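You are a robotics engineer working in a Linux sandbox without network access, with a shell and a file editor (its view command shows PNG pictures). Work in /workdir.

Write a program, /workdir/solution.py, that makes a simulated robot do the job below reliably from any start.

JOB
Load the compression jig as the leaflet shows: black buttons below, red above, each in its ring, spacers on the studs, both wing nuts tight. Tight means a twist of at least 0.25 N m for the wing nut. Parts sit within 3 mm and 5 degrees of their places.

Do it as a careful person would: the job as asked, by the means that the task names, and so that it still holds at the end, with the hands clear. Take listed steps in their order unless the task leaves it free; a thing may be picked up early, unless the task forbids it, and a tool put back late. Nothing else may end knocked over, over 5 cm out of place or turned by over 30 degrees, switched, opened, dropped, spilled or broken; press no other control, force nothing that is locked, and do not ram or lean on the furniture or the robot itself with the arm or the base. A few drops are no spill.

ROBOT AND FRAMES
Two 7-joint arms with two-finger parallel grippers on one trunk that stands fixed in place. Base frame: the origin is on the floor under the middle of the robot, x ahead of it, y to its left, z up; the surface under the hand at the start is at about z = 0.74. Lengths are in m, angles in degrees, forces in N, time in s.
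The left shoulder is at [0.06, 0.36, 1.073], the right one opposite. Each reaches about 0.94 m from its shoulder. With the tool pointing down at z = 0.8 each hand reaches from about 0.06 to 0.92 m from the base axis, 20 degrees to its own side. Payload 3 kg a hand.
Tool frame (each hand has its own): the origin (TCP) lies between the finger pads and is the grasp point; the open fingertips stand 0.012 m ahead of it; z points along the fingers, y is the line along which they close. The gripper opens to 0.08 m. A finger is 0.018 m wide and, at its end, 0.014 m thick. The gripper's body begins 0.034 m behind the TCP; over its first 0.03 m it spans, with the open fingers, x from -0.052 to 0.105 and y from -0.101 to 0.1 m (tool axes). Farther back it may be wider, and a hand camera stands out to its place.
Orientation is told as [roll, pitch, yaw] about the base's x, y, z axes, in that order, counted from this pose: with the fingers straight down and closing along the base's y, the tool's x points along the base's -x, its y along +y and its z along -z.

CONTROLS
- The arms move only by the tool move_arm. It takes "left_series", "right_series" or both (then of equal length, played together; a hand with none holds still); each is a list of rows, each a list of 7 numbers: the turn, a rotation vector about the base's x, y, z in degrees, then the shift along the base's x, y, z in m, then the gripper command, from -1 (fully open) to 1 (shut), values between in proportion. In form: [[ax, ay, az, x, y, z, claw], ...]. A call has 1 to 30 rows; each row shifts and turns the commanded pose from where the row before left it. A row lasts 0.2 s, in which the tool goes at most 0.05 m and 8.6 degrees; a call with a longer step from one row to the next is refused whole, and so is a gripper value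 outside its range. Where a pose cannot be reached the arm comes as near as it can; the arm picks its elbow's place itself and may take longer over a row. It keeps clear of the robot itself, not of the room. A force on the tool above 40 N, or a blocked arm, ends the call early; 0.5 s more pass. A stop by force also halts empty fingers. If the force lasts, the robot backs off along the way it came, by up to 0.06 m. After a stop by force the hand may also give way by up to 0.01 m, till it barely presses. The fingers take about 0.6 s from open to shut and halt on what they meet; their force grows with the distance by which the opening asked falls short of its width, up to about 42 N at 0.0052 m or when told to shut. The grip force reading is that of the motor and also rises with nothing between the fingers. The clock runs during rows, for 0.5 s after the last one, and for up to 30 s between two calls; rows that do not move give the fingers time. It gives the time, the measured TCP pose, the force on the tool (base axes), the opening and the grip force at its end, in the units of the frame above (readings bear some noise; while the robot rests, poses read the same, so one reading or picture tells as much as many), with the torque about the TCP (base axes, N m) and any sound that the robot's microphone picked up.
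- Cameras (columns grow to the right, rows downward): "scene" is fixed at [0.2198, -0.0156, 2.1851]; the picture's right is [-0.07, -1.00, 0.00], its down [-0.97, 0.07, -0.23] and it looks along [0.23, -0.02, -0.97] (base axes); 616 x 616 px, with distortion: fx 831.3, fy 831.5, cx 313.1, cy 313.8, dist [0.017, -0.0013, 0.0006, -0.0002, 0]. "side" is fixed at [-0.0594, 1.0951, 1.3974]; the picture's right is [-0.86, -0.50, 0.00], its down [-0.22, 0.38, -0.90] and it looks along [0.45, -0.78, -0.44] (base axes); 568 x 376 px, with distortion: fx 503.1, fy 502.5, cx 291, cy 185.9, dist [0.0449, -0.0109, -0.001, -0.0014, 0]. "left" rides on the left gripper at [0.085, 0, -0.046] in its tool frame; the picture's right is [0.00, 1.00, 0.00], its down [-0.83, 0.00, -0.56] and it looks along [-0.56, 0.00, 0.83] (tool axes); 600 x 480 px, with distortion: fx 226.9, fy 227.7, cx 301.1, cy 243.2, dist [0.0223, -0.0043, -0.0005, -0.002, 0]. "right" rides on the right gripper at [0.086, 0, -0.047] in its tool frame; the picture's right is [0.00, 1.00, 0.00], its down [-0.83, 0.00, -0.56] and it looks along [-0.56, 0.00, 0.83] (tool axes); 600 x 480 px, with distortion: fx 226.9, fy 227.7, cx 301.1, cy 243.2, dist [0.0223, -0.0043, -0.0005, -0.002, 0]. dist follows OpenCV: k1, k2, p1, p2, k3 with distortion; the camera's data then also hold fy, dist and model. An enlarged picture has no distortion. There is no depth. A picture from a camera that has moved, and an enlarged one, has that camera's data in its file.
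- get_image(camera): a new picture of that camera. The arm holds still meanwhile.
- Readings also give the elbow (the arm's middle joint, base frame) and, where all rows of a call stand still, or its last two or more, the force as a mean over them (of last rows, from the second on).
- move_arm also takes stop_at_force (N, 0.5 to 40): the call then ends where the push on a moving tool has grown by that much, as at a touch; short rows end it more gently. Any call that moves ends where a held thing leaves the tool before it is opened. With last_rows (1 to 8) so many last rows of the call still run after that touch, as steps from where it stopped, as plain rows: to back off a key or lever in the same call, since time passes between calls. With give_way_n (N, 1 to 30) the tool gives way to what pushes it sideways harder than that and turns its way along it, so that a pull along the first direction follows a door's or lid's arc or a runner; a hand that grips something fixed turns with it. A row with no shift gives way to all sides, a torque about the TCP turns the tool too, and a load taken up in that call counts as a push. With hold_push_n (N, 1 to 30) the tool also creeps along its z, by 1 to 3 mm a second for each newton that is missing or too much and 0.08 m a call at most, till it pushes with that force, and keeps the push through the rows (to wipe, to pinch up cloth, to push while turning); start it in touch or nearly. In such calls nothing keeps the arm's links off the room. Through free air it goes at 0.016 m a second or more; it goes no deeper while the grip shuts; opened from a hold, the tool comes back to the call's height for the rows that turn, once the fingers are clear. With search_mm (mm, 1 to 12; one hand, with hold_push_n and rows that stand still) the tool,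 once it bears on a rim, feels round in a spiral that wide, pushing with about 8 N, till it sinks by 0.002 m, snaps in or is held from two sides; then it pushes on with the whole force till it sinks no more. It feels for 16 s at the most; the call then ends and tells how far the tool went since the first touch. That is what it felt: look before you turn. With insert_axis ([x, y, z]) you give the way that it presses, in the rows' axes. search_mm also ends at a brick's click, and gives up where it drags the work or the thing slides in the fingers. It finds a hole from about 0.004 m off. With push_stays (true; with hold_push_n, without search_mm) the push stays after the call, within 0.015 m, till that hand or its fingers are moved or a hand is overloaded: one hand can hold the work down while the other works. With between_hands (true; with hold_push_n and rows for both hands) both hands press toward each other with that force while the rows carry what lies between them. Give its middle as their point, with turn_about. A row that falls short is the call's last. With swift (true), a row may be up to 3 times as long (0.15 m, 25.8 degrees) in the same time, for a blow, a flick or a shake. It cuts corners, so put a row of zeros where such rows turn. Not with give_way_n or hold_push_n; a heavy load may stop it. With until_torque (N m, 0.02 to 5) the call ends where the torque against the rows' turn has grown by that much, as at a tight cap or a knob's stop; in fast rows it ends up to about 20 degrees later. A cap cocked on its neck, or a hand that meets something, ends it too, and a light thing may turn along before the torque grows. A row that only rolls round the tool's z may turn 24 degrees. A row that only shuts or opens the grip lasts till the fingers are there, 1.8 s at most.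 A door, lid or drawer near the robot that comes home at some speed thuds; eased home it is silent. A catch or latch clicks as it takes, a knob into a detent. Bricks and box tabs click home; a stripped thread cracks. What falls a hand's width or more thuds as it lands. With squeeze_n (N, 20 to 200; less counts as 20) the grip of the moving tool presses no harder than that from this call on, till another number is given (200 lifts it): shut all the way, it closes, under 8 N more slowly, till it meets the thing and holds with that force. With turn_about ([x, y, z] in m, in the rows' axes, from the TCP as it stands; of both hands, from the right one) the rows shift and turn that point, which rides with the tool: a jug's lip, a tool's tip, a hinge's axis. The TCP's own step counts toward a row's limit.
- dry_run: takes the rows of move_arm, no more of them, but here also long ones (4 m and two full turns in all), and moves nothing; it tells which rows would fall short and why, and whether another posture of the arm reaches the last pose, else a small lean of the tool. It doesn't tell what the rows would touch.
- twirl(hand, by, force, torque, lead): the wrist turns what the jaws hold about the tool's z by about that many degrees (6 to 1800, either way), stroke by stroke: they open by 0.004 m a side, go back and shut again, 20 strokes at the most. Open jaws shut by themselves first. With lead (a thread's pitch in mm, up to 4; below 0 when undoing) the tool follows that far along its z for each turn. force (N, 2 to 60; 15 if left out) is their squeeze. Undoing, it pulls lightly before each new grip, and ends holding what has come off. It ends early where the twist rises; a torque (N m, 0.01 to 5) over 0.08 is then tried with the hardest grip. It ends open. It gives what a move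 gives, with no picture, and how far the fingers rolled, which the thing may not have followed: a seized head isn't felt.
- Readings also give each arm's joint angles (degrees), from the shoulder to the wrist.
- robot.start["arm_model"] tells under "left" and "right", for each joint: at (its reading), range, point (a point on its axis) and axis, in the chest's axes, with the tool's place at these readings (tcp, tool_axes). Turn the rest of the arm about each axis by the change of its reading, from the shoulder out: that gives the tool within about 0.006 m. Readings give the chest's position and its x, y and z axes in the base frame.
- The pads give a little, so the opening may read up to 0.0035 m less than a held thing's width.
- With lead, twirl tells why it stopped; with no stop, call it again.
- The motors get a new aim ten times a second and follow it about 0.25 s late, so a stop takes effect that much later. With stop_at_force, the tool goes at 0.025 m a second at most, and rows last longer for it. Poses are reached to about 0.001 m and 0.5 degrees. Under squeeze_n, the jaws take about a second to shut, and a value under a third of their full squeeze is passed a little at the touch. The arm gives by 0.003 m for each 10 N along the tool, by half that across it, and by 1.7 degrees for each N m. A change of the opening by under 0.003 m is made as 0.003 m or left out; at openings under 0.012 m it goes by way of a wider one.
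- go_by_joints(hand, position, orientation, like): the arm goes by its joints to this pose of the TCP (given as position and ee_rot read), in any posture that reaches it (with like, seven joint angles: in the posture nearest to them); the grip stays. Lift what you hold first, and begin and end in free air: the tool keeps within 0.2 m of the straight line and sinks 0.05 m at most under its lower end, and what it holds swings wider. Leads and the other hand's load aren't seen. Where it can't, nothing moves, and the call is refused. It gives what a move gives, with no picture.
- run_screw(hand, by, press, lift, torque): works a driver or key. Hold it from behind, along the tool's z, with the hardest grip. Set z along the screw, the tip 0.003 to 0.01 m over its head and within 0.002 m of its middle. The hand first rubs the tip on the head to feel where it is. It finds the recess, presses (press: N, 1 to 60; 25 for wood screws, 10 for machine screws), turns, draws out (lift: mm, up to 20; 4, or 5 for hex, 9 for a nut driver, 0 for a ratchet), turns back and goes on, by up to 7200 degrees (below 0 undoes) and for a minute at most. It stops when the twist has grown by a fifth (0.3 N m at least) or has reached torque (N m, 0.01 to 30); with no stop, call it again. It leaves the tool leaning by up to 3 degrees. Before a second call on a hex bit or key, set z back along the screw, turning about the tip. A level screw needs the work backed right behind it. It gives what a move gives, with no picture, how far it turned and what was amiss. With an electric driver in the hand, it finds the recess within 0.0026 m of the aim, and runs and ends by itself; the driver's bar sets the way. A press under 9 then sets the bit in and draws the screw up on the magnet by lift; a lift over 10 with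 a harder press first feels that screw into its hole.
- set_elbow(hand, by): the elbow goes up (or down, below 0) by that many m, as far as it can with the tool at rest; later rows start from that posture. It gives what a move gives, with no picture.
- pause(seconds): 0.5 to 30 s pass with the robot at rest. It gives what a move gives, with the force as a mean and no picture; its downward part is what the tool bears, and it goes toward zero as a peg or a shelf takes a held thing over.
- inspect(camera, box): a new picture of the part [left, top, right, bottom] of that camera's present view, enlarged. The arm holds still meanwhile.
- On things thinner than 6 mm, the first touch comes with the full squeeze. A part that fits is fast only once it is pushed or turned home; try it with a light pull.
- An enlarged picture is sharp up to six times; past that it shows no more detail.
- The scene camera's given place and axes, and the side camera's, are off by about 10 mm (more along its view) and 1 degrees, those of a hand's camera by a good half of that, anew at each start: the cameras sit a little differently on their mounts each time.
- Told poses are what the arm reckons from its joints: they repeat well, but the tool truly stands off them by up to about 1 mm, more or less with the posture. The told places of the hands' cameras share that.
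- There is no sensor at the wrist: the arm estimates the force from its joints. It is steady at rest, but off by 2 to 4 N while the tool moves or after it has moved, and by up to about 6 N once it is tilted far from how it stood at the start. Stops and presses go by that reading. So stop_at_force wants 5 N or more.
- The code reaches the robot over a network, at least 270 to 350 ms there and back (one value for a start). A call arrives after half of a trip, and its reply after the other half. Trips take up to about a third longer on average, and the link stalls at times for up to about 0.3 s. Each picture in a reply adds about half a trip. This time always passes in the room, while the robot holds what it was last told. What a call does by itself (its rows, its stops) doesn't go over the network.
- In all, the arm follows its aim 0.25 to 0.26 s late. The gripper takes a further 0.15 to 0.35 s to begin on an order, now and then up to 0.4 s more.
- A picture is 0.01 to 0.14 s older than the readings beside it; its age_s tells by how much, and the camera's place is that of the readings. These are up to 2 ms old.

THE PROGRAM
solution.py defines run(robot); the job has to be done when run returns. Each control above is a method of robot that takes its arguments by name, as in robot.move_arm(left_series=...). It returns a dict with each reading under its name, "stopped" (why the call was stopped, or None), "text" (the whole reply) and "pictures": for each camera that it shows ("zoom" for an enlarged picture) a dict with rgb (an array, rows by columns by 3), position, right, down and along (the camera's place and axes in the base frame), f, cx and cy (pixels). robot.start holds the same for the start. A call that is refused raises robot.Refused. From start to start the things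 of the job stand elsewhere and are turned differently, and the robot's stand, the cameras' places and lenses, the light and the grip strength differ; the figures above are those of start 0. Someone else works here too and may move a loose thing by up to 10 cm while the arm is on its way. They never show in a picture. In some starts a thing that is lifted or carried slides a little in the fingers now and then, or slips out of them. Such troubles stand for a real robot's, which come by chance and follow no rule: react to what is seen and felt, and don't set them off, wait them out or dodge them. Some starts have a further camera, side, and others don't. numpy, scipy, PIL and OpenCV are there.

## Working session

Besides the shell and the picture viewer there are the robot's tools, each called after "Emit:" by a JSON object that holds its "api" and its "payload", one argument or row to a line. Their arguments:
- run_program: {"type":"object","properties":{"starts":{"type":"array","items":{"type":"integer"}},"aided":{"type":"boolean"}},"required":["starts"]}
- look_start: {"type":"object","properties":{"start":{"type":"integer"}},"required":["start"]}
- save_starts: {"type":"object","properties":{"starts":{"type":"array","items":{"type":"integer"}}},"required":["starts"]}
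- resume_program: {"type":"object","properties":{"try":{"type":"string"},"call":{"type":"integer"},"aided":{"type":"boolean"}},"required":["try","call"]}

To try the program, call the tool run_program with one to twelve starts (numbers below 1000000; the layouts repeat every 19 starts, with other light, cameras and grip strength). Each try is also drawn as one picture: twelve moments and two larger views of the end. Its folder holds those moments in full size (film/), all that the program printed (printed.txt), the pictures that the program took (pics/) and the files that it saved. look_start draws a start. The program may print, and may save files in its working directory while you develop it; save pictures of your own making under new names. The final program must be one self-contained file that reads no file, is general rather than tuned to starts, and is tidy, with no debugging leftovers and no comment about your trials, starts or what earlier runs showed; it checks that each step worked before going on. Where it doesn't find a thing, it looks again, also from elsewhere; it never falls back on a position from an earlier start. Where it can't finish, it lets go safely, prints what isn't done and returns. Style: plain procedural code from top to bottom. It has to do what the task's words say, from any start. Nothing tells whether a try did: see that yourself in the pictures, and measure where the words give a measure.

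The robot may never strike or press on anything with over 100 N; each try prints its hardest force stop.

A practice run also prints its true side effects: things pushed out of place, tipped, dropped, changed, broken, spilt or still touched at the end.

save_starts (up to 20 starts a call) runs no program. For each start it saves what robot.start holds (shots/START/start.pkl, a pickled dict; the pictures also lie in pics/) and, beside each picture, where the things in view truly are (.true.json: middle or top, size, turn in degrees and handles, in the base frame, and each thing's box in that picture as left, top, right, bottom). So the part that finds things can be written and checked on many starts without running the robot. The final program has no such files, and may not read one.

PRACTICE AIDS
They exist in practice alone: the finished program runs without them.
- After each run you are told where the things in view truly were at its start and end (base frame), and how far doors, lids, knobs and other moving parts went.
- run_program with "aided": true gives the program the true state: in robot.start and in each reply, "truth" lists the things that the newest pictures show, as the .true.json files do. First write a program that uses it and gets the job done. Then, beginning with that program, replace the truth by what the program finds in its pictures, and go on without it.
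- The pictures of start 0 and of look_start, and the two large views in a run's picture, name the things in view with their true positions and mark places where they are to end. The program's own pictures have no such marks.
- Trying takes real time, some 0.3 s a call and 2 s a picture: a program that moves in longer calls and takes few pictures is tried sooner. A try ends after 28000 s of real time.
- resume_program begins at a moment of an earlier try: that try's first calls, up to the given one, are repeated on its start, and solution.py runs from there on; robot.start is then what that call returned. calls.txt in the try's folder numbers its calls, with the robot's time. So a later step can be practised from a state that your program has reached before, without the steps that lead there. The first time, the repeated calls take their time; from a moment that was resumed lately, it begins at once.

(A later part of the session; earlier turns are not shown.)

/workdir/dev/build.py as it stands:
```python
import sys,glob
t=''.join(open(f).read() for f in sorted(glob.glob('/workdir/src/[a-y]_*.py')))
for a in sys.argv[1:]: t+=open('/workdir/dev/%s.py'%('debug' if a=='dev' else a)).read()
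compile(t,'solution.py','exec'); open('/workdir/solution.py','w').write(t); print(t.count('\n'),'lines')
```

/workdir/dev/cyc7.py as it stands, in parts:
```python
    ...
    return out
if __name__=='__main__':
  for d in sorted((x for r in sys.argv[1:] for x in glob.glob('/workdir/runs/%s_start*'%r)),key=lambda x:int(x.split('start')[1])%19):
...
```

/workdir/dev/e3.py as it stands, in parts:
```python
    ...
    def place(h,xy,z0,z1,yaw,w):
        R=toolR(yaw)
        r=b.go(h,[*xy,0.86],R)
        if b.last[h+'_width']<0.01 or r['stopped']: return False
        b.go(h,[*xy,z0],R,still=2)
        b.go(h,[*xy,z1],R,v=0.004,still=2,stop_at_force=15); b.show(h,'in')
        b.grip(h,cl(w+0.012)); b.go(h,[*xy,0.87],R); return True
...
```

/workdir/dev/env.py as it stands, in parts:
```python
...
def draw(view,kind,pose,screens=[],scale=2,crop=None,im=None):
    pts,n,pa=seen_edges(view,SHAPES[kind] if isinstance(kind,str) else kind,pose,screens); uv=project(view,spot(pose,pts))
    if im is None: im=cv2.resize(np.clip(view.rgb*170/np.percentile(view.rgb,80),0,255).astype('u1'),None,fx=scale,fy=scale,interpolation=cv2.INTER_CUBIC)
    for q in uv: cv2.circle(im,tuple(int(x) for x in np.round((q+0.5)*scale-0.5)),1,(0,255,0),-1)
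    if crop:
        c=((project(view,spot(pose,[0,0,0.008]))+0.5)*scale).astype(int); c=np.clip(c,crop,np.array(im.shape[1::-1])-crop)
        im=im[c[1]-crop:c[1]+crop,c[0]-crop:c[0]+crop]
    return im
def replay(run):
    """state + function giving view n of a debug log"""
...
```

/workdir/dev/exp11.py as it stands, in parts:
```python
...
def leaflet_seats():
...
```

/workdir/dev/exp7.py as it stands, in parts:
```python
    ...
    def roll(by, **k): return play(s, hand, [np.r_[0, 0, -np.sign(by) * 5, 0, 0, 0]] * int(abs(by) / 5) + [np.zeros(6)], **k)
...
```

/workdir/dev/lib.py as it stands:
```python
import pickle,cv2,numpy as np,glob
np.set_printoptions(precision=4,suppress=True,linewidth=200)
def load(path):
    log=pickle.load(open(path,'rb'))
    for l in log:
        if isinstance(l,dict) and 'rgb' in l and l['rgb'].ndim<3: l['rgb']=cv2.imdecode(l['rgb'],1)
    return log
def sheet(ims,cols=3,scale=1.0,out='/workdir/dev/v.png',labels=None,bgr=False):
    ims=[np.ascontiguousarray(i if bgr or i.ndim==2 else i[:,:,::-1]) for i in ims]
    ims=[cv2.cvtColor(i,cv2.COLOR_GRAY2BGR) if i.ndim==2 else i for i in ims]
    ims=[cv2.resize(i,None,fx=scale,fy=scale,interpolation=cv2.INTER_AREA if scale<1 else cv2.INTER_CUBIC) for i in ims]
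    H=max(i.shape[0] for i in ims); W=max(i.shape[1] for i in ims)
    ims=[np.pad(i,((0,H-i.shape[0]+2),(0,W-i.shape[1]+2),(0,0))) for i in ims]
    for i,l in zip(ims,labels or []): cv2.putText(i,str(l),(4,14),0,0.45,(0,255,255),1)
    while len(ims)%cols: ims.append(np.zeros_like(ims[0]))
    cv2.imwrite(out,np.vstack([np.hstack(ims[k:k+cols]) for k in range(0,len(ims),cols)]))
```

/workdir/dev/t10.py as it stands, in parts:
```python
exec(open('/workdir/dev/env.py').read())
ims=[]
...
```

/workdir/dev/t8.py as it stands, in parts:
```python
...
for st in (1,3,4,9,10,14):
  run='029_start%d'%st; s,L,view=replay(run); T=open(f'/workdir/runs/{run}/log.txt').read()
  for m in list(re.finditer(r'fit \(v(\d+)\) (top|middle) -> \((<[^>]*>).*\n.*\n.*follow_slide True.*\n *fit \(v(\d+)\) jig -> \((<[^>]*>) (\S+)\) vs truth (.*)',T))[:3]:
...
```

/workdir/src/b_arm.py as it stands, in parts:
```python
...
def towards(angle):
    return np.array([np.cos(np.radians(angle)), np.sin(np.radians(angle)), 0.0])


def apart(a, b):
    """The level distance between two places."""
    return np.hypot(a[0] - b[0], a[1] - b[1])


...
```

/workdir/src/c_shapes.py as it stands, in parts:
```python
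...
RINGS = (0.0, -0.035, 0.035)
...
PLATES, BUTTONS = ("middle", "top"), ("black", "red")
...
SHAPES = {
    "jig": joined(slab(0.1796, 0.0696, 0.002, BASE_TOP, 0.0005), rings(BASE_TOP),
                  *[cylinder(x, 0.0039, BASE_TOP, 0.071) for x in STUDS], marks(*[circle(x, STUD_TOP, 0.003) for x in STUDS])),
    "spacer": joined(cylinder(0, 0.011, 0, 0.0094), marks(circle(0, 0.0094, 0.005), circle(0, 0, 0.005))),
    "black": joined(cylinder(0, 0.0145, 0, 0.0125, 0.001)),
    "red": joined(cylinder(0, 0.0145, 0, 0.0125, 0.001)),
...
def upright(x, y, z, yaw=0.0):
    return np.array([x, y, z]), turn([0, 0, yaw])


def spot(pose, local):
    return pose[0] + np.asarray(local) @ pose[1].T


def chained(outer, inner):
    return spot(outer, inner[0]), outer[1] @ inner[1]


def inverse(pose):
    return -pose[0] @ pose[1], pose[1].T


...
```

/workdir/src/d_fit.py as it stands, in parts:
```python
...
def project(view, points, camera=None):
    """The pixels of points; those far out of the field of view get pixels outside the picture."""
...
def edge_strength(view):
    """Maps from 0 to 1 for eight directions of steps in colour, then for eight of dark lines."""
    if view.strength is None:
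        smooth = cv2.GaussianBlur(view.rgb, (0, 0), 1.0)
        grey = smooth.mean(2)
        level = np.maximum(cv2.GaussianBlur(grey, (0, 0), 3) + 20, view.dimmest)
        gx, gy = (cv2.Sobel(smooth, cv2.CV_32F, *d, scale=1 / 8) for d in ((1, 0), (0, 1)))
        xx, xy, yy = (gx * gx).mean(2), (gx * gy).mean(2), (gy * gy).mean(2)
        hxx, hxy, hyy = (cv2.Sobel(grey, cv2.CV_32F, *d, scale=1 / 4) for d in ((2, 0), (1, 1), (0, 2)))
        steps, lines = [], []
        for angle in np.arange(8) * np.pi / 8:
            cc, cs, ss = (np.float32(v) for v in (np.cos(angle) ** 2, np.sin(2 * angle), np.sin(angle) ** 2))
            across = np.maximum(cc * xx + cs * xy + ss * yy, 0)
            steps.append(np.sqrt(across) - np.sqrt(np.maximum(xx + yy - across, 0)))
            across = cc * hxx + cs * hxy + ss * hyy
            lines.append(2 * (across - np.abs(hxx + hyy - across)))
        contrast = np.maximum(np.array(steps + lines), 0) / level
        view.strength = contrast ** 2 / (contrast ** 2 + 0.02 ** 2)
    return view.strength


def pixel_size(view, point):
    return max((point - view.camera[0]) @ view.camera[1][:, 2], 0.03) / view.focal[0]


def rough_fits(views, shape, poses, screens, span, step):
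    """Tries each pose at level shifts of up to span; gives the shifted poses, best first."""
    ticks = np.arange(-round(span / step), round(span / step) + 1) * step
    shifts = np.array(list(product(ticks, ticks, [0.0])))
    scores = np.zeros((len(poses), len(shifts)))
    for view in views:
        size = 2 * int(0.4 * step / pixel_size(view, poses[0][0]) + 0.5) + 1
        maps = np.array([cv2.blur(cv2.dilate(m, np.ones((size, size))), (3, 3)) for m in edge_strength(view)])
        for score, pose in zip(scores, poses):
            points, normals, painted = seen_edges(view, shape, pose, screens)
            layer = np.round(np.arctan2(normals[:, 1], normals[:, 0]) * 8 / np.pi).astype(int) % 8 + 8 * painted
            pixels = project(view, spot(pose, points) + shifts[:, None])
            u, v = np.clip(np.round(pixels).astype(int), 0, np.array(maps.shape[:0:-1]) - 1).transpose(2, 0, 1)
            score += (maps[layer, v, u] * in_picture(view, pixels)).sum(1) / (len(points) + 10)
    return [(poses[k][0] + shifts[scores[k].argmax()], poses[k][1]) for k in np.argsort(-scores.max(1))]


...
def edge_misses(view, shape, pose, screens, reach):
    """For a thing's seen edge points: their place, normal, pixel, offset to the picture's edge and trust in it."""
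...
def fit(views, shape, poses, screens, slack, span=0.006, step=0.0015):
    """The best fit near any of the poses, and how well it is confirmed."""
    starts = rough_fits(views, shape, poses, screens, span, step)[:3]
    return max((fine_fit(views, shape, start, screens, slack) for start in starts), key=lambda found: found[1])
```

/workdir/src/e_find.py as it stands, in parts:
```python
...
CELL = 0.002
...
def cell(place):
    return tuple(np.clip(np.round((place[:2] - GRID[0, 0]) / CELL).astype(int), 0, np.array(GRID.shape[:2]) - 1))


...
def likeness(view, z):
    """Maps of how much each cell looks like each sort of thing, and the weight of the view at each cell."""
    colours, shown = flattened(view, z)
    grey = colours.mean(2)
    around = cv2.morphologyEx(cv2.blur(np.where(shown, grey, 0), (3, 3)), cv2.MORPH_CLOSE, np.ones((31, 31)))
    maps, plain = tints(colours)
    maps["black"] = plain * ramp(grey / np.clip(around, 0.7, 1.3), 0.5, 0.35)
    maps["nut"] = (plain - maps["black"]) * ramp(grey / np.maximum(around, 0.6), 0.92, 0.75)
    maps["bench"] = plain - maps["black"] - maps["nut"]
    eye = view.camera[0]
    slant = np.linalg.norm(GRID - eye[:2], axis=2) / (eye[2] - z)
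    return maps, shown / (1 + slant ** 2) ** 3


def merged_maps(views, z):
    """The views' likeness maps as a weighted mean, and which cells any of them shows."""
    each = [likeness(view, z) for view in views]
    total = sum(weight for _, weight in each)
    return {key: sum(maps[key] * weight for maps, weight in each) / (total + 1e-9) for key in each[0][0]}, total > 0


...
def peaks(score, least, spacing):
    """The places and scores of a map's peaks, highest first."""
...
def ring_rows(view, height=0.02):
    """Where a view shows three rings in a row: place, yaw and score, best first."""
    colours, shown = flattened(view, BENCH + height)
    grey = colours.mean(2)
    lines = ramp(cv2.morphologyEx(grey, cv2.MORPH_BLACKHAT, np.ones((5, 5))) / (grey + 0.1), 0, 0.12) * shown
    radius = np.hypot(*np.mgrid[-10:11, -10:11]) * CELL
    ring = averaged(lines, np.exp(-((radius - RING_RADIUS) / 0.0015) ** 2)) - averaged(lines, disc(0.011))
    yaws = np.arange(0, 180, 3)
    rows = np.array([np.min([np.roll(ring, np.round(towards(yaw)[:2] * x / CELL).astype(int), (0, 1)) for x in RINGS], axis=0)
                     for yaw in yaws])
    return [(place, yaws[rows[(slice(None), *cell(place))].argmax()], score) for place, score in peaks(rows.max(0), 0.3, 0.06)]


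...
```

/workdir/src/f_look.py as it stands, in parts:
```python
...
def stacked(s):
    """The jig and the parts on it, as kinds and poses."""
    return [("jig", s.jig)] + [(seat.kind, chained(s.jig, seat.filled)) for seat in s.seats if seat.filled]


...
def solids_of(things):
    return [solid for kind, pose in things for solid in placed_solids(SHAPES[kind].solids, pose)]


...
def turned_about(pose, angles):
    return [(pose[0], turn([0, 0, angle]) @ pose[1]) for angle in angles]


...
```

```bash
cd /workdir; cat > /tmp/e1.py <<'E'
import sys; sys.path.insert(0,'/workdir/dev'); from ed import sub
sub('d_fit','''    """Maps from 0 to 1 for eight directions of steps in colour, then for eight of dark lines."""''','''    """Maps from 0 to 255 for eight directions of steps in colour, then for eight of dark lines."""''')
sub('d_fit','''        steps, lines = [], []
        for angle in np.arange(8) * np.pi / 8:
''','''        view.strength = np.zeros((16, *grey.shape), np.uint8)
        for k, angle in enumerate(np.arange(8) * np.pi / 8):
''')
sub('d_fit','''            steps.append(np.sqrt(across) - np.sqrt(np.maximum(xx + yy - across, 0)))
            across = cc * hxx + cs * hxy + ss * hyy
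            lines.append(2 * (across - np.abs(hxx + hyy - across)))
        contrast = np.maximum(np.array(steps + lines), 0) / level
        view.strength = contrast ** 2 / (contrast ** 2 + 0.02 ** 2)
''','''            step = np.sqrt(across) - np.sqrt(np.maximum(xx + yy - across, 0))
            across = cc * hxx + cs * hxy + ss * hyy
            contrast = np.maximum([step, 2 * (across - np.abs(hxx + hyy - across))], 0) / level
            view.strength[k::8] = np.round(255 * contrast ** 2 / (contrast ** 2 + 0.02 ** 2))
''')
sub('d_fit','''        maps = np.array([cv2.blur(cv2.dilate(m, np.ones((size, size))), (3, 3)) for m in edge_strength(view)])''','''        maps = np.array([cv2.blur(cv2.dilate(m, np.ones((size, size))), (3, 3)) for m in edge_strength(view)])''')
sub('e_find','''    each = [likeness(view, z) for view in views]
    total = sum(weight for _, weight in each)
    return {key: sum(maps[key] * weight for maps, weight in each) / (total + 1e-9) for key in each[0][0]}, total > 0
''','''    sums, total = {}, 0
    for view in views:
        maps, weight = likeness(view, z)
        sums, total = {key: sums.get(key, 0) + maps[key] * weight for key in maps}, total + weight
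    return {key: sums[key] / (total + 1e-9) for key in sums}, total > 0
''')
sub('e_find','''    return maps, shown / (1 + slant ** 2) ** 3''','''    return maps, (shown / (1 + slant ** 2) ** 3).astype(np.float32)''')
sub('e_find','''    yaws = np.arange(0, 180, 3)
    rows = np.array([np.min([np.roll(ring, np.round(towards(yaw)[:2] * x / CELL).astype(int), (0, 1)) for x in RINGS], axis=0)
                     for yaw in yaws])
    return [(place, yaws[rows[(slice(None), *cell(place))].argmax()], score) for place, score in peaks(rows.max(0), 0.3, 0.06)]
''','''    best, yaws = np.zeros_like(ring), np.zeros_like(ring)
    for yaw in range(0, 180, 3):
        row = np.min([np.roll(ring, np.round(towards(yaw)[:2] * x / CELL).astype(int), (0, 1)) for x in RINGS], axis=0)
        best, yaws = np.maximum(row, best), np.where(row > best, yaw, yaws)
    return [(place, float(yaws[cell(place)]), score) for place, score in peaks(best, 0.3, 0.06)]
''')
E
python3 /tmp/e1.py; python3 dev/mem.py; grep -n "strength" src/* dev/*.py | head -20
```

```text
imports ('102288 kB', '106500 kB')
replay ('200036 kB', '205392 kB')
views ('216920 kB', '222260 kB')
ringed ('278960 kB', '290504 kB') 2.86836513 {'jig': (array([0.566, 0.012, 0.74 ]), np.float64(96.0)), 'middle': (array([0.71 , 0.232, 0.754]), np.float64(78.0))}
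stock ('293044 kB', '325236 kB') 4.186411618
[('middle', array([0.7088, 0.2318, 0.754 ])), ('top', array([0.7858, 0.2111, 0.754 ])), ('black', array([ 0.674, -0.018,  0.74 ])), ('black', array([ 0.68 , -0.142,  0.74 ])), ('black', array([ 0.718, -0.266,  0.74 ])), ('red', array([0.73 , 0.014, 0.74 ])), ('red', array([ 0.658, -0.228,  0.74 ])), ('red', array([ 0.738, -0.2  ,  0.74 ])), ('spacer', array([0.788, 0.346, 0.74 ])), ('spacer', array([0.58, 0.33, 0.74])), ('spacer', array([0.572, 0.382, 0.74 ])), ('spacer', array([0.658, 0.05 , 0.74 ])), ('nut', array([ 0.848, -0.13 ,  0.74 ])), ('nut', array([ 0.482, -0.158,  0.74 ]))]
stock2 ('305964 kB', '338552 kB') 18.292718127
[('middle', array([0.7092, 0.2317, 0.7539])), ('top', array([0.7882, 0.2107, 0.7516])), ('black', array([ 0.674, -0.018,  0.74 ])), ('black', array([ 0.68 , -0.142,  0.74 ])), ('black', array([ 0.718, -0.266,  0.74 ])), ('red', array([0.73 , 0.014, 0.74 ])), ('red', array([ 0.658, -0.228,  0.74 ])), ('red', array([ 0.738, -0.2  ,  0.74 ])), ('spacer', array([0.788, 0.346, 0.74 ])), ('spacer', array([0.58, 0.33, 0.74])), ('spacer', array([0.572, 0.382, 0.74 ])), ('spacer', array([0.658, 0.05 , 0.74 ])), ('nut', array([ 0.848, -0.13 ,  0.74 ])), ('nut', array([ 0.482, -0.158,  0.74 ]))]
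src/d_fit.py:22:        dimmest=float(300 * grain), strength=None)
src/d_fit.py:81:def edge_strength(view):
src/d_fit.py:83:    if view.strength is None:
src/d_fit.py:90:        view.strength = np.zeros((16, *grey.shape), np.uint8)
src/d_fit.py:97:            view.strength[k::8] = np.round(255 * contrast ** 2 / (contrast ** 2 + 0.02 ** 2))
src/d_fit.py:98:    return view.strength
src/d_fit.py:112:        maps = np.array([cv2.blur(cv2.dilate(m, np.ones((size, size))), (3, 3)) for m in edge_strength(view)])
dev/final_038.py:348:        dimmest=float(300 * grain), strength=None)
dev/final_038.py:407:def edge_strength(view):
dev/final_038.py:409:    if view.strength is None:
dev/final_038.py:424:        view.strength = contrast ** 2 / (contrast ** 2 + 0.02 ** 2)
dev/final_038.py:425:    return view.strength
dev/final_038.py:439:        maps = np.array([cv2.blur(cv2.dilate(m, np.ones((size, size))), (3, 3)) for m in edge_strength(view)])
```

```bash
cd /workdir; python3 dev/build.py; for n in 100 102 103 104 105 107 108 109 110 112; do echo $n $(grep SIDE runs/052_start$n/log.txt | tr -s ' ' | tr '\n' ';'); grep -h EVAL runs/052_start$n/log.txt; done
cat > dev/side1.py <<'E'
exec(open('dev/env.py').read())
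import re
run='052_start'+sys.argv[1]
s,L,view=replay(run)
ims=[]
for l in open(f'runs/{run}/log.txt'):
    m=re.search(r'SIDE (\S+) (\S+) v(\d+)',l)
    if m:
        v=view(int(m[3])+3)
        im=None
        for seat in s.seats:
            if seat.kind in BUTTONS:
                pose=chained(s.jig,seat.filled)
                sc=solids_of([p for p in stacked(s) if apart(p[1][0],pose[0])>1e-4 or p[0]!=seat.kind])
                im=draw(v,seat.kind,pose,sc,scale=1,im=im)
        ims.append(im[::-1,::-1])
while len(ims)%3: ims.append(ims[0]*0)
cv2.imwrite('/tmp/a.png',np.vstack([np.hstack(ims[i:i+3]) for i in range(0,len(ims),3)])[...,::-1])
print([ (x.kind,(x.filled[0]*1e3).round(1)) for x in s.seats if x.filled and x.kind in BUTTONS])
E
python3 dev/side1.py 100
```

```text
1576 lines
100 SIDE 90 -10 v70 None;SIDE 90 -30 v74 None;SIDE 90 -52 none;SIDE -90 -10 v78 None;SIDE -90 -30 v82 None;SIDE -90 -52 v86 None;
EVAL worst 9.5: 2.2 5.6 5.3 9.5 6.6 6.8
102 SIDE 90 -10 v80 None;SIDE 90 -30 v84 None;SIDE 90 -52 v88 None;SIDE -90 -10 v92 None;SIDE -90 -30 v96 None;SIDE -90 -52 v100 None;
EVAL worst 10.5: 1.0 3.9 4.0 10.5 2.1 1.2
103 SIDE 90 -10 v73 None;SIDE 90 -30 v77 None;SIDE 90 -52 none;SIDE -90 -10 v81 None;SIDE -90 -30 v85 None;SIDE -90 -52 v89 None;
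EVAL worst 6.6: 6.6 4.6 5.6 6.6 3.7 4.0
104 SIDE 90 -10 v85 None;SIDE 90 -30 v89 None;SIDE 90 -52 v93 None;SIDE -90 -10 v97 None;SIDE -90 -30 none;SIDE -90 -52 none;
EVAL worst 6.6: 4.2 2.1 3.1 6.6 3.6 5.2
105 SIDE 90 -10 v78 None;SIDE 90 -30 v82 None;SIDE 90 -52 v86 None;SIDE -90 -10 v90 None;SIDE -90 -30 v94 None;SIDE -90 -52 v98 None;
EVAL worst 1.4: 0.5 0.7 0.4 0.7 0.7 1.3
107 SIDE 90 -10 v79 None;SIDE 90 -30 v83 None;SIDE 90 -52 v87 None;SIDE -90 -10 v91 None;SIDE -90 -30 v95 None;SIDE -90 -52 v99 None;
EVAL worst 1.3: 0.0 0.1 0.9 1.0 1.1 1.2
108 SIDE 90 -10 v129 None;SIDE 90 -30 v133 None;SIDE 90 -52 v137 None;SIDE -90 -10 v141 None;SIDE -90 -30 v145 None;SIDE -90 -52 v149 the arm fell short;
EVAL worst 1.4: 0.3 0.9 1.0 0.8 1.2 0.9
109 SIDE 90 -10 v74 None;SIDE 90 -30 v78 None;SIDE 90 -52 v82 None;SIDE -90 -10 v86 None;SIDE -90 -30 v90 None;SIDE -90 -52 v94 None;
EVAL worst 6.1: 6.0 2.6 2.5 1.0 1.8 1.2
110 SIDE 90 -10 none;SIDE 90 -30 none;SIDE 90 -52 none;SIDE -90 -10 v70 None;SIDE -90 -30 v74 None;SIDE -90 -52 v78 None;
EVAL worst 6.2: 6.2 1.4 1.6 5.6 3.2 2.2
112 SIDE 90 -10 v94 None;SIDE 90 -30 v98 None;SIDE 90 -52 v102 None;SIDE -90 -10 v106 None;SIDE -90 -30 v110 None;SIDE -90 -52 v114 None;
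EVAL worst 9.6: 9.6 3.8 4.3 1.0 5.7 6.1
[('black', array([-1.5, -0.2, 18. ])), ('black', array([-35.7,  -1.5,  18. ])), ('black', array([32.6, -2.6, 18. ])), ('red', array([ 2.5, -3.8, 38.5])), ('red', array([-36.1,   2. ,  38.5])), ('red', array([35. ,  5.2, 38.5]))]
```

View /tmp/a.png

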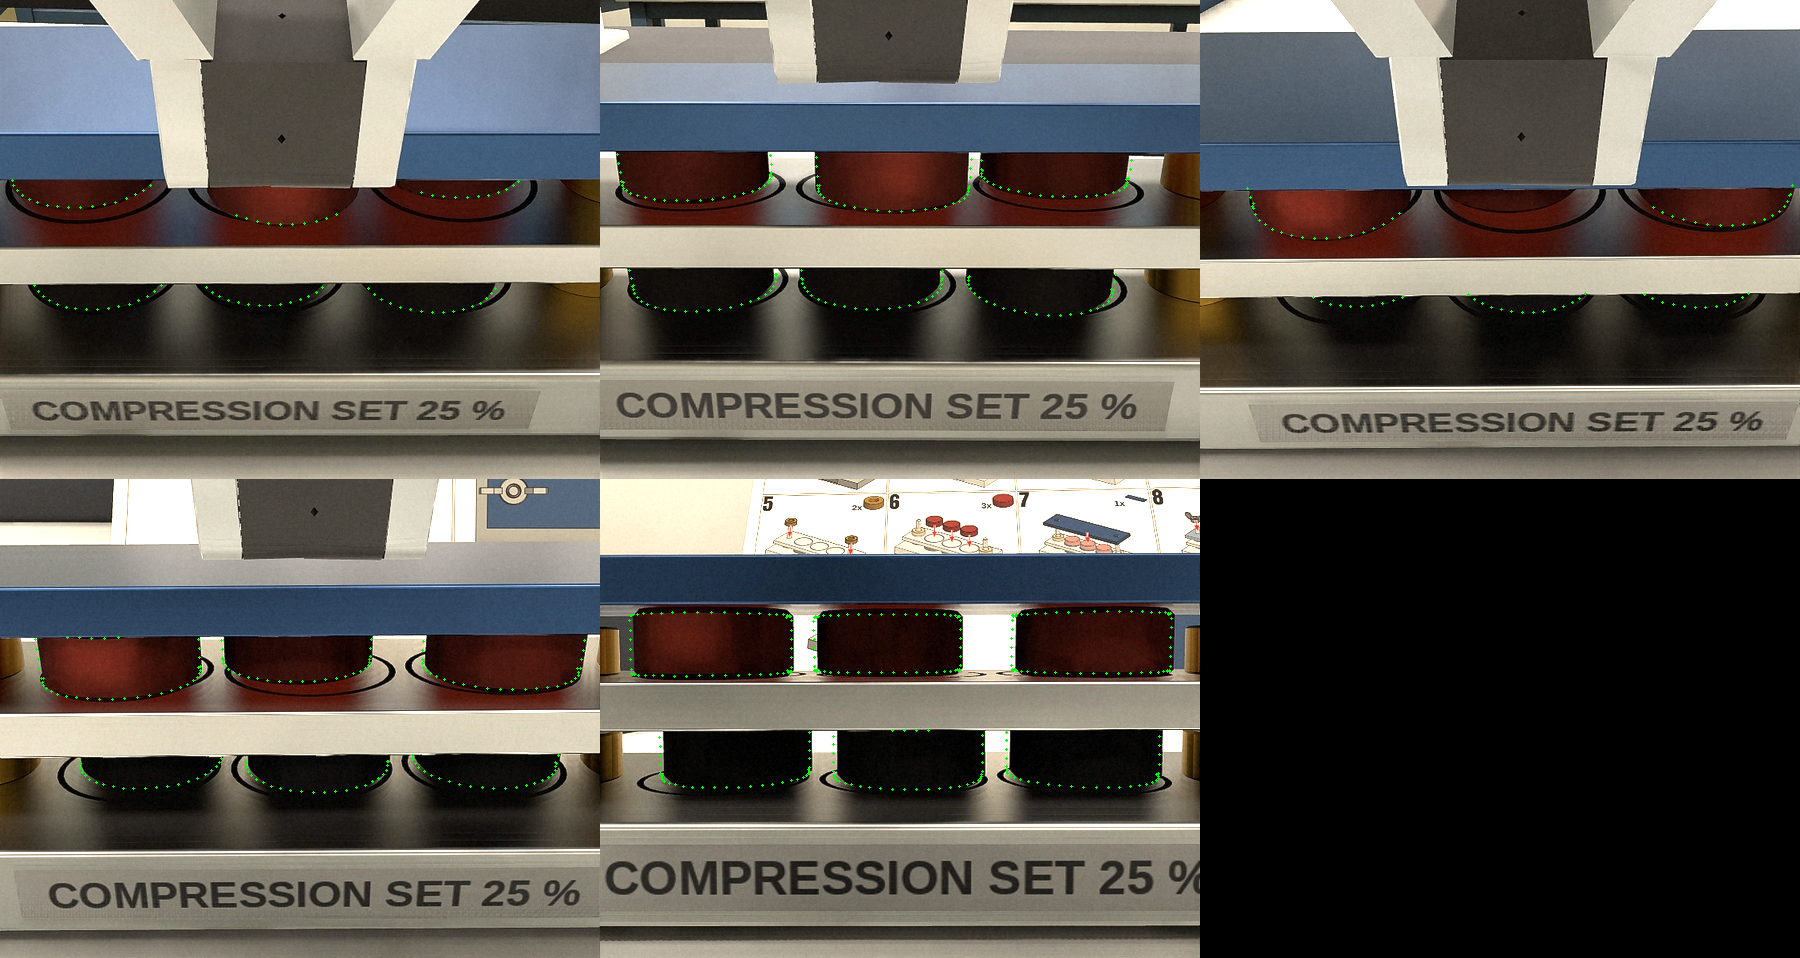

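```bash
cd /workdir; cat > dev/side2.py <<'E'
exec(open('dev/env.py').read())
import re,json
from multiprocessing import Pool
def measure(s,whole,close):
    nominal=[x for x in leaflet_seats()]
    jig,q=fit([whole],SHAPES['jig'],turned_about(s.jig,(0,-3,3)),solids_of(stacked(s)[1:]),[0.003,0.003,0.001,0.3,0.3,2])
    plates=[(x.kind,chained(jig,upright(*x.place))) for x in nominal if x.kind in PLATES]
    mid,qm=fit([whole,close],SHAPES['middle'],[plates[0][1]],solids_of(plates[1:]+[(x.kind,chained(jig,upright(*x.place))) for x in nominal if x.kind in ('red','spacer')]),[0.001,0.001,0.0007,0.2,0.2,1],0,0.001)
    out=[]
    for x,y in zip(nominal,s.seats):
        if x.kind in BUTTONS:
            z=x.place[2] if x.kind=='black' else chained(inverse(jig),mid)[0][2]+0.008
            screens=solids_of([plates[1],('middle',mid)])
            pose,qq=fit([close],SHAPES[x.kind],[chained(jig,upright(x.place[0],0,z))],screens,[0.003,0.003,0.0001,0.05,0.05,0.1],0.006,0.0005)
            got=chained(inverse(jig),pose)[0]-x.place; tr=y.filled[0]-x.place
            out.append((x.kind,x.place[0],*(tr[:2]*1e3),*(got[:2]*1e3),qq,q,qm))
    return out
def one(n):
    run=f'052_start{n}'; s,L,view=replay(run); rows=[]
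    for l in open(f'runs/{run}/log.txt'):
        m=re.search(r'SIDE (\S+) (\S+) v(\d+)',l)
        if m and m[2]!='-10':
            for zoom in (0,3):
                c=view(int(m[3])+zoom); w=view(int(m[3]))
                rows+=[(n,int(m[1]),int(m[2]),zoom,*r) for r in measure(s,w,c)]
    return rows
if __name__=='__main__':
    R=sum(Pool(2).map(one,[100,102,103,104,105,107,108,109,110,112]),[])
    pickle.dump(R,open('/tmp/side2.pkl','wb'))
    for tilt in (-30,-52):
      for zoom in (0,3):
        for kind in BUTTONS:
            A=np.array([(r[1],*r[6:]) for r in R if r[2]==tilt and r[3]==zoom and r[4]==kind])
            e=A[:,3:5]-A[:,1:3]; e[:,1]*=np.sign(A[:,0])
            print(tilt,zoom,kind,len(A),'ex med %.2f sd %.2f max %.1f | ey med %.2f sd %.2f 90%% %.1f max %.1f | q %.2f min %.2f jig %.2f mid %.2f'%(np.median(e[:,0]),e[:,0].std(),np.abs(e[:,0]).max(),np.median(e[:,1]),e[:,1].std(),np.percentile(np.abs(e[:,1]-np.median(e[:,1])),90),np.abs(e[:,1]).max(),np.median(A[:,5]),A[:,5].min(),A[:,6].min(),A[:,7].min()))
E
time python3 dev/side2.py
```

```text
-30 0 black 54 ex med 0.01 sd 1.12 max 5.5 | ey med -0.79 sd 1.95 90% 4.1 max 7.8 | q 0.63 min 0.43 jig 0.66 mid 0.66
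-30 0 red 54 ex med 0.17 sd 1.07 max 7.0 | ey med -2.09 sd 1.30 90% 2.0 max 6.2 | q 0.71 min 0.56 jig 0.66 mid 0.66
-30 3 black 54 ex med 0.02 sd 0.80 max 3.5 | ey med -0.61 sd 2.54 90% 5.3 max 9.5 | q 0.66 min 0.36 jig 0.66 mid 0.68
-30 3 red 54 ex med 0.08 sd 1.10 max 6.8 | ey med -2.32 sd 1.96 90% 3.4 max 7.8 | q 0.79 min 0.59 jig 0.66 mid 0.68
-52 0 black 48 ex med -0.07 sd 0.65 max 2.3 | ey med -0.83 sd 1.81 90% 3.4 max 7.9 | q 0.60 min 0.44 jig 0.64 mid 0.48
-52 0 red 48 ex med -0.03 sd 1.78 max 6.8 | ey med -1.01 sd 4.08 90% 7.5 max 10.3 | q 0.60 min 0.41 jig 0.64 mid 0.48
-52 3 black 48 ex med -0.07 sd 0.68 max 3.2 | ey med -0.58 sd 1.48 90% 1.5 max 7.5 | q 0.66 min 0.51 jig 0.64 mid 0.47
-52 3 red 48 ex med 0.04 sd 2.23 max 9.8 | ey med -1.10 sd 3.39 90% 7.4 max 9.4 | q 0.66 min 0.44 jig 0.64 mid 0.47
real	0m14.860s
user	0m24.739s
sys	0m1.452s
```

```bash
cd /workdir; cat > dev/side3.py <<'E'
exec(open('dev/env.py').read())
import re,json
from multiprocessing import Pool
SIDES=SimpleNamespace(edges=np.zeros((0,7)),rods=[(0,0.0145,0.001,0.0115)]*4,solids=[])
def measure(s,whole,close):
    jig,q=fit([whole],SHAPES['jig'],turned_about(s.jig,(0,-3,3)),solids_of(stacked(s)[1:]),[0.003,0.003,0.001,0.3,0.3,2])
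    s.jig=jig; out=[]
    screens=solids_of([p for p in stacked(s) if p[0] in PLATES])
    for x,y in zip(leaflet_seats(),s.seats):
        if x.kind in BUTTONS:
            tp=chained(jig,upright(*y.filled[0][:2],x.place[2]))
            pts,n,pa,px,off,trust=edge_misses(close,SIDES,tp,screens,3)
            c=project(close,spot(tp,[0,0,0.006])); sg=np.sign(((px-c)*n).sum(1)); size=pixel_size(close,tp[0])*1e3
            left=px[:,0]<c[0]
            m=[np.median((off*sg*size)[k&(trust>0.5)]) if (k&(trust>0.5)).any() else np.nan for k in (left,~left)]
            out.append((x.kind,x.place[0],*m,trust[left].mean(),trust[~left].mean()))
    return out
def one(n):
    run=f'052_start{n}'; s,L,view=replay(run); rows=[]
    for l in open(f'runs/{run}/log.txt'):
        m=re.search(r'SIDE (\S+) (\S+) v(\d+)',l)
        if m and m[2]!='-10':
            for zoom in (3,):
                c=view(int(m[3])+zoom); w=view(int(m[3]))
                r=measure(s,w,c)
                print(n,m[1].rjust(3),m[2],' | '.join('%5.2f %5.2f'%((a[2]+a[3]),(a[3]-a[2])/2) for a in r))
    return rows
if __name__=='__main__':
    for n in [100,102,103,104,105,107,108,109,110,112]: one(n)
E
time python3 dev/side3.py 2>&1 | grep -v Warn
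```

```text
  out.append((x.kind,x.place[0],*m,trust[left].mean(),trust[~left].mean()))
  ret = ret.dtype.type(ret / rcount)
  ret = ret.dtype.type(ret / rcount)
100  90 -30  0.09  0.12 | -0.34  0.23 |  0.21 -0.27 |  0.16 -0.04 |  0.16  0.38 |  0.06 -0.31
100 -90 -30 -0.08  0.04 |   nan   nan |   nan   nan |  0.01  0.15 | -0.03 -0.04 |  0.09  0.32
100 -90 -52  0.01  0.21 |  0.14 -0.15 | -0.01  0.37 |  0.02  0.30 |  0.14 -0.06 | -0.48  0.26
102  90 -30  0.23  0.14 | -0.16 -0.13 |  0.24 -0.34 |  0.01 -0.11 | -0.10  0.02 |  0.07 -0.36
102  90 -52  0.16  0.25 | -0.26  0.00 |  0.25 -0.41 |  0.16 -0.19 |  0.13  0.27 |   nan   nan
102 -90 -30 -0.10  0.12 |  0.63 -0.17 | -0.23  0.33 | -0.34  0.35 |  0.17  0.14 |   nan   nan
102 -90 -52  0.10  0.05 |   nan   nan |   nan   nan |  0.14  0.44 |  0.25 -0.05 |  0.66  0.06
103  90 -30  0.07 -0.20 |  0.12  0.16 |  0.29 -0.39 |  0.15 -0.41 |  0.18  0.04 | -0.05 -0.02
103 -90 -30 -0.02  0.22 |  0.01 -0.00 | -0.11  0.32 |  0.01  0.45 | -0.02  0.22 | -0.06  0.04
103 -90 -52 -0.08 -0.21 | -0.16 -0.18 | -0.00  0.09 | -0.07 -0.10 | -0.24 -0.07 |  0.06  0.27
104  90 -30  0.02  0.08 | -0.02  0.25 | -0.13 -0.35 |   nan   nan |  0.08  0.34 |  0.54  0.26
104  90 -52  0.03 -0.05 |  0.02  0.25 |  0.09 -0.44 |  0.06  0.50 |   nan   nan |  0.02  0.23
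105  90 -30  0.52 -0.26 |   nan   nan |  0.02 -0.36 |  0.45 -0.05 |  0.19 -0.41 |   nan   nan
105  90 -52  0.04  0.04 |  0.14  0.38 | -0.01 -0.18 | -0.45 -0.31 |  0.18 -0.30 | -0.39  0.13
105 -90 -30  0.08  0.16 |  0.08 -0.05 |  0.04  0.37 | -0.12  0.18 |   nan   nan | -0.40  0.08
105 -90 -52  0.07  0.17 |  0.08 -0.19 |  0.04  0.36 | -0.45 -0.19 |   nan   nan | -0.40 -0.12
107  90 -30  0.01 -0.16 | -0.00  0.03 |  0.11 -0.39 |  0.02 -0.28 |  0.02 -0.11 |  0.03 -0.45
107  90 -52  0.09  0.12 |  0.14  0.41 |  0.03 -0.12 |  0.04 -0.01 |  0.10  0.29 | -0.02 -0.15
107 -90 -30  0.02  0.33 |  0.11  0.02 | -0.08  0.41 |  0.09  0.46 |  0.09  0.14 |  0.39  0.28
107 -90 -52  0.08  0.25 |  0.19 -0.14 |  0.05  0.49 |  0.18  0.38 |  0.20 -0.03 | -0.10 -0.03
108  90 -30  0.03  0.08 | -0.09  0.23 |   nan   nan |  0.00  0.05 |   nan   nan | -0.09 -0.15
108  90 -52  0.09  0.18 |  0.04  0.44 |  0.08 -0.08 |  0.05  0.16 |   nan   nan |  0.08 -0.20
108 -90 -30   nan   nan |   nan   nan |   nan   nan |  0.07  0.05 | -0.02 -0.27 | -0.15  0.31
108 -90 -52   nan   nan |   nan   nan |   nan   nan |  0.13 -0.01 |  0.02 -0.44 |  0.40  0.31
109  90 -30  0.10  0.22 |  0.28  0.32 |  0.18 -0.12 |  0.20  0.26 |   nan   nan |  0.16 -0.32
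109  90 -52  0.03  0.07 |  0.05  0.27 |  0.07 -0.10 |  0.12  0.12 |  0.15  0.44 |  0.10 -0.37
109 -90 -30  0.07 -0.16 |   nan   nan |   nan   nan | -0.13 -0.14 | -0.00 -0.36 | -0.03  0.19
109 -90 -52  0.04  0.04 |  0.02 -0.26 | -0.04  0.38 | -0.16  0.10 | -0.02 -0.21 | -0.04  0.46
110 -90 -30 -0.00  0.12 | -0.14 -0.12 | -0.12  0.26 |  0.68 -0.09 |  0.89 -0.04 |  0.71 -0.14
110 -90 -52 -0.03  0.15 | -0.10 -0.09 | -0.07  0.31 |  0.31 -0.22 |  0.46 -0.24 |   nan   nan
112  90 -30 -0.45  0.05 |  0.22  0.43 | -0.06  0.33 | -0.21  0.16 |   nan   nan |  0.13  0.20
112  90 -52 -0.33  0.01 |   nan   nan | -0.01  0.27 | -0.88  0.08 | -0.07  0.27 |  0.13  0.11
112 -90 -30 -0.09  0.05 |   nan   nan |   nan   nan |  0.42 -0.27 |  0.17 -0.20 | -0.18 -0.44
112 -90 -52   nan   nan |   nan   nan |  0.10  0.09 | -0.01 -0.31 | -0.07 -0.43 | -0.03  0.01
real	0m9.859s
user	0m9.251s
sys	0m0.650s
```

```bash
cd /workdir; cat > dev/side4.py <<'E'
exec(open('dev/env.py').read())
import re
ims=[]
for n in sys.argv[2:]:
  run='052_start'+n
  s,L,view=replay(run)
  for l in open(f'runs/{run}/log.txt'):
    m=re.search(r'SIDE (\S+) (\S+) v(\d+)',l)
    if m and m[2]==sys.argv[1]:
        v=view(int(m[3])+3)
        im=(255*np.clip(v.rgb/np.percentile(v.rgb,90),0,1)**0.55).astype('u1')
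        c=int(project(v,spot(s.jig,[0,0,0.03]))[1]); c=np.clip(c,150,360)
        ims.append(im[c-150:c+100][::-1,::-1])
while len(ims)%3: ims.append(ims[0]*0)
cv2.imwrite('/tmp/a.png',np.vstack([np.hstack(ims[i:i+3]) for i in range(0,len(ims),3)])[...,::-1])
E
python3 dev/side4.py -30 102 103 104 105 107 108 109 110 112
```

```text
(no output)
```

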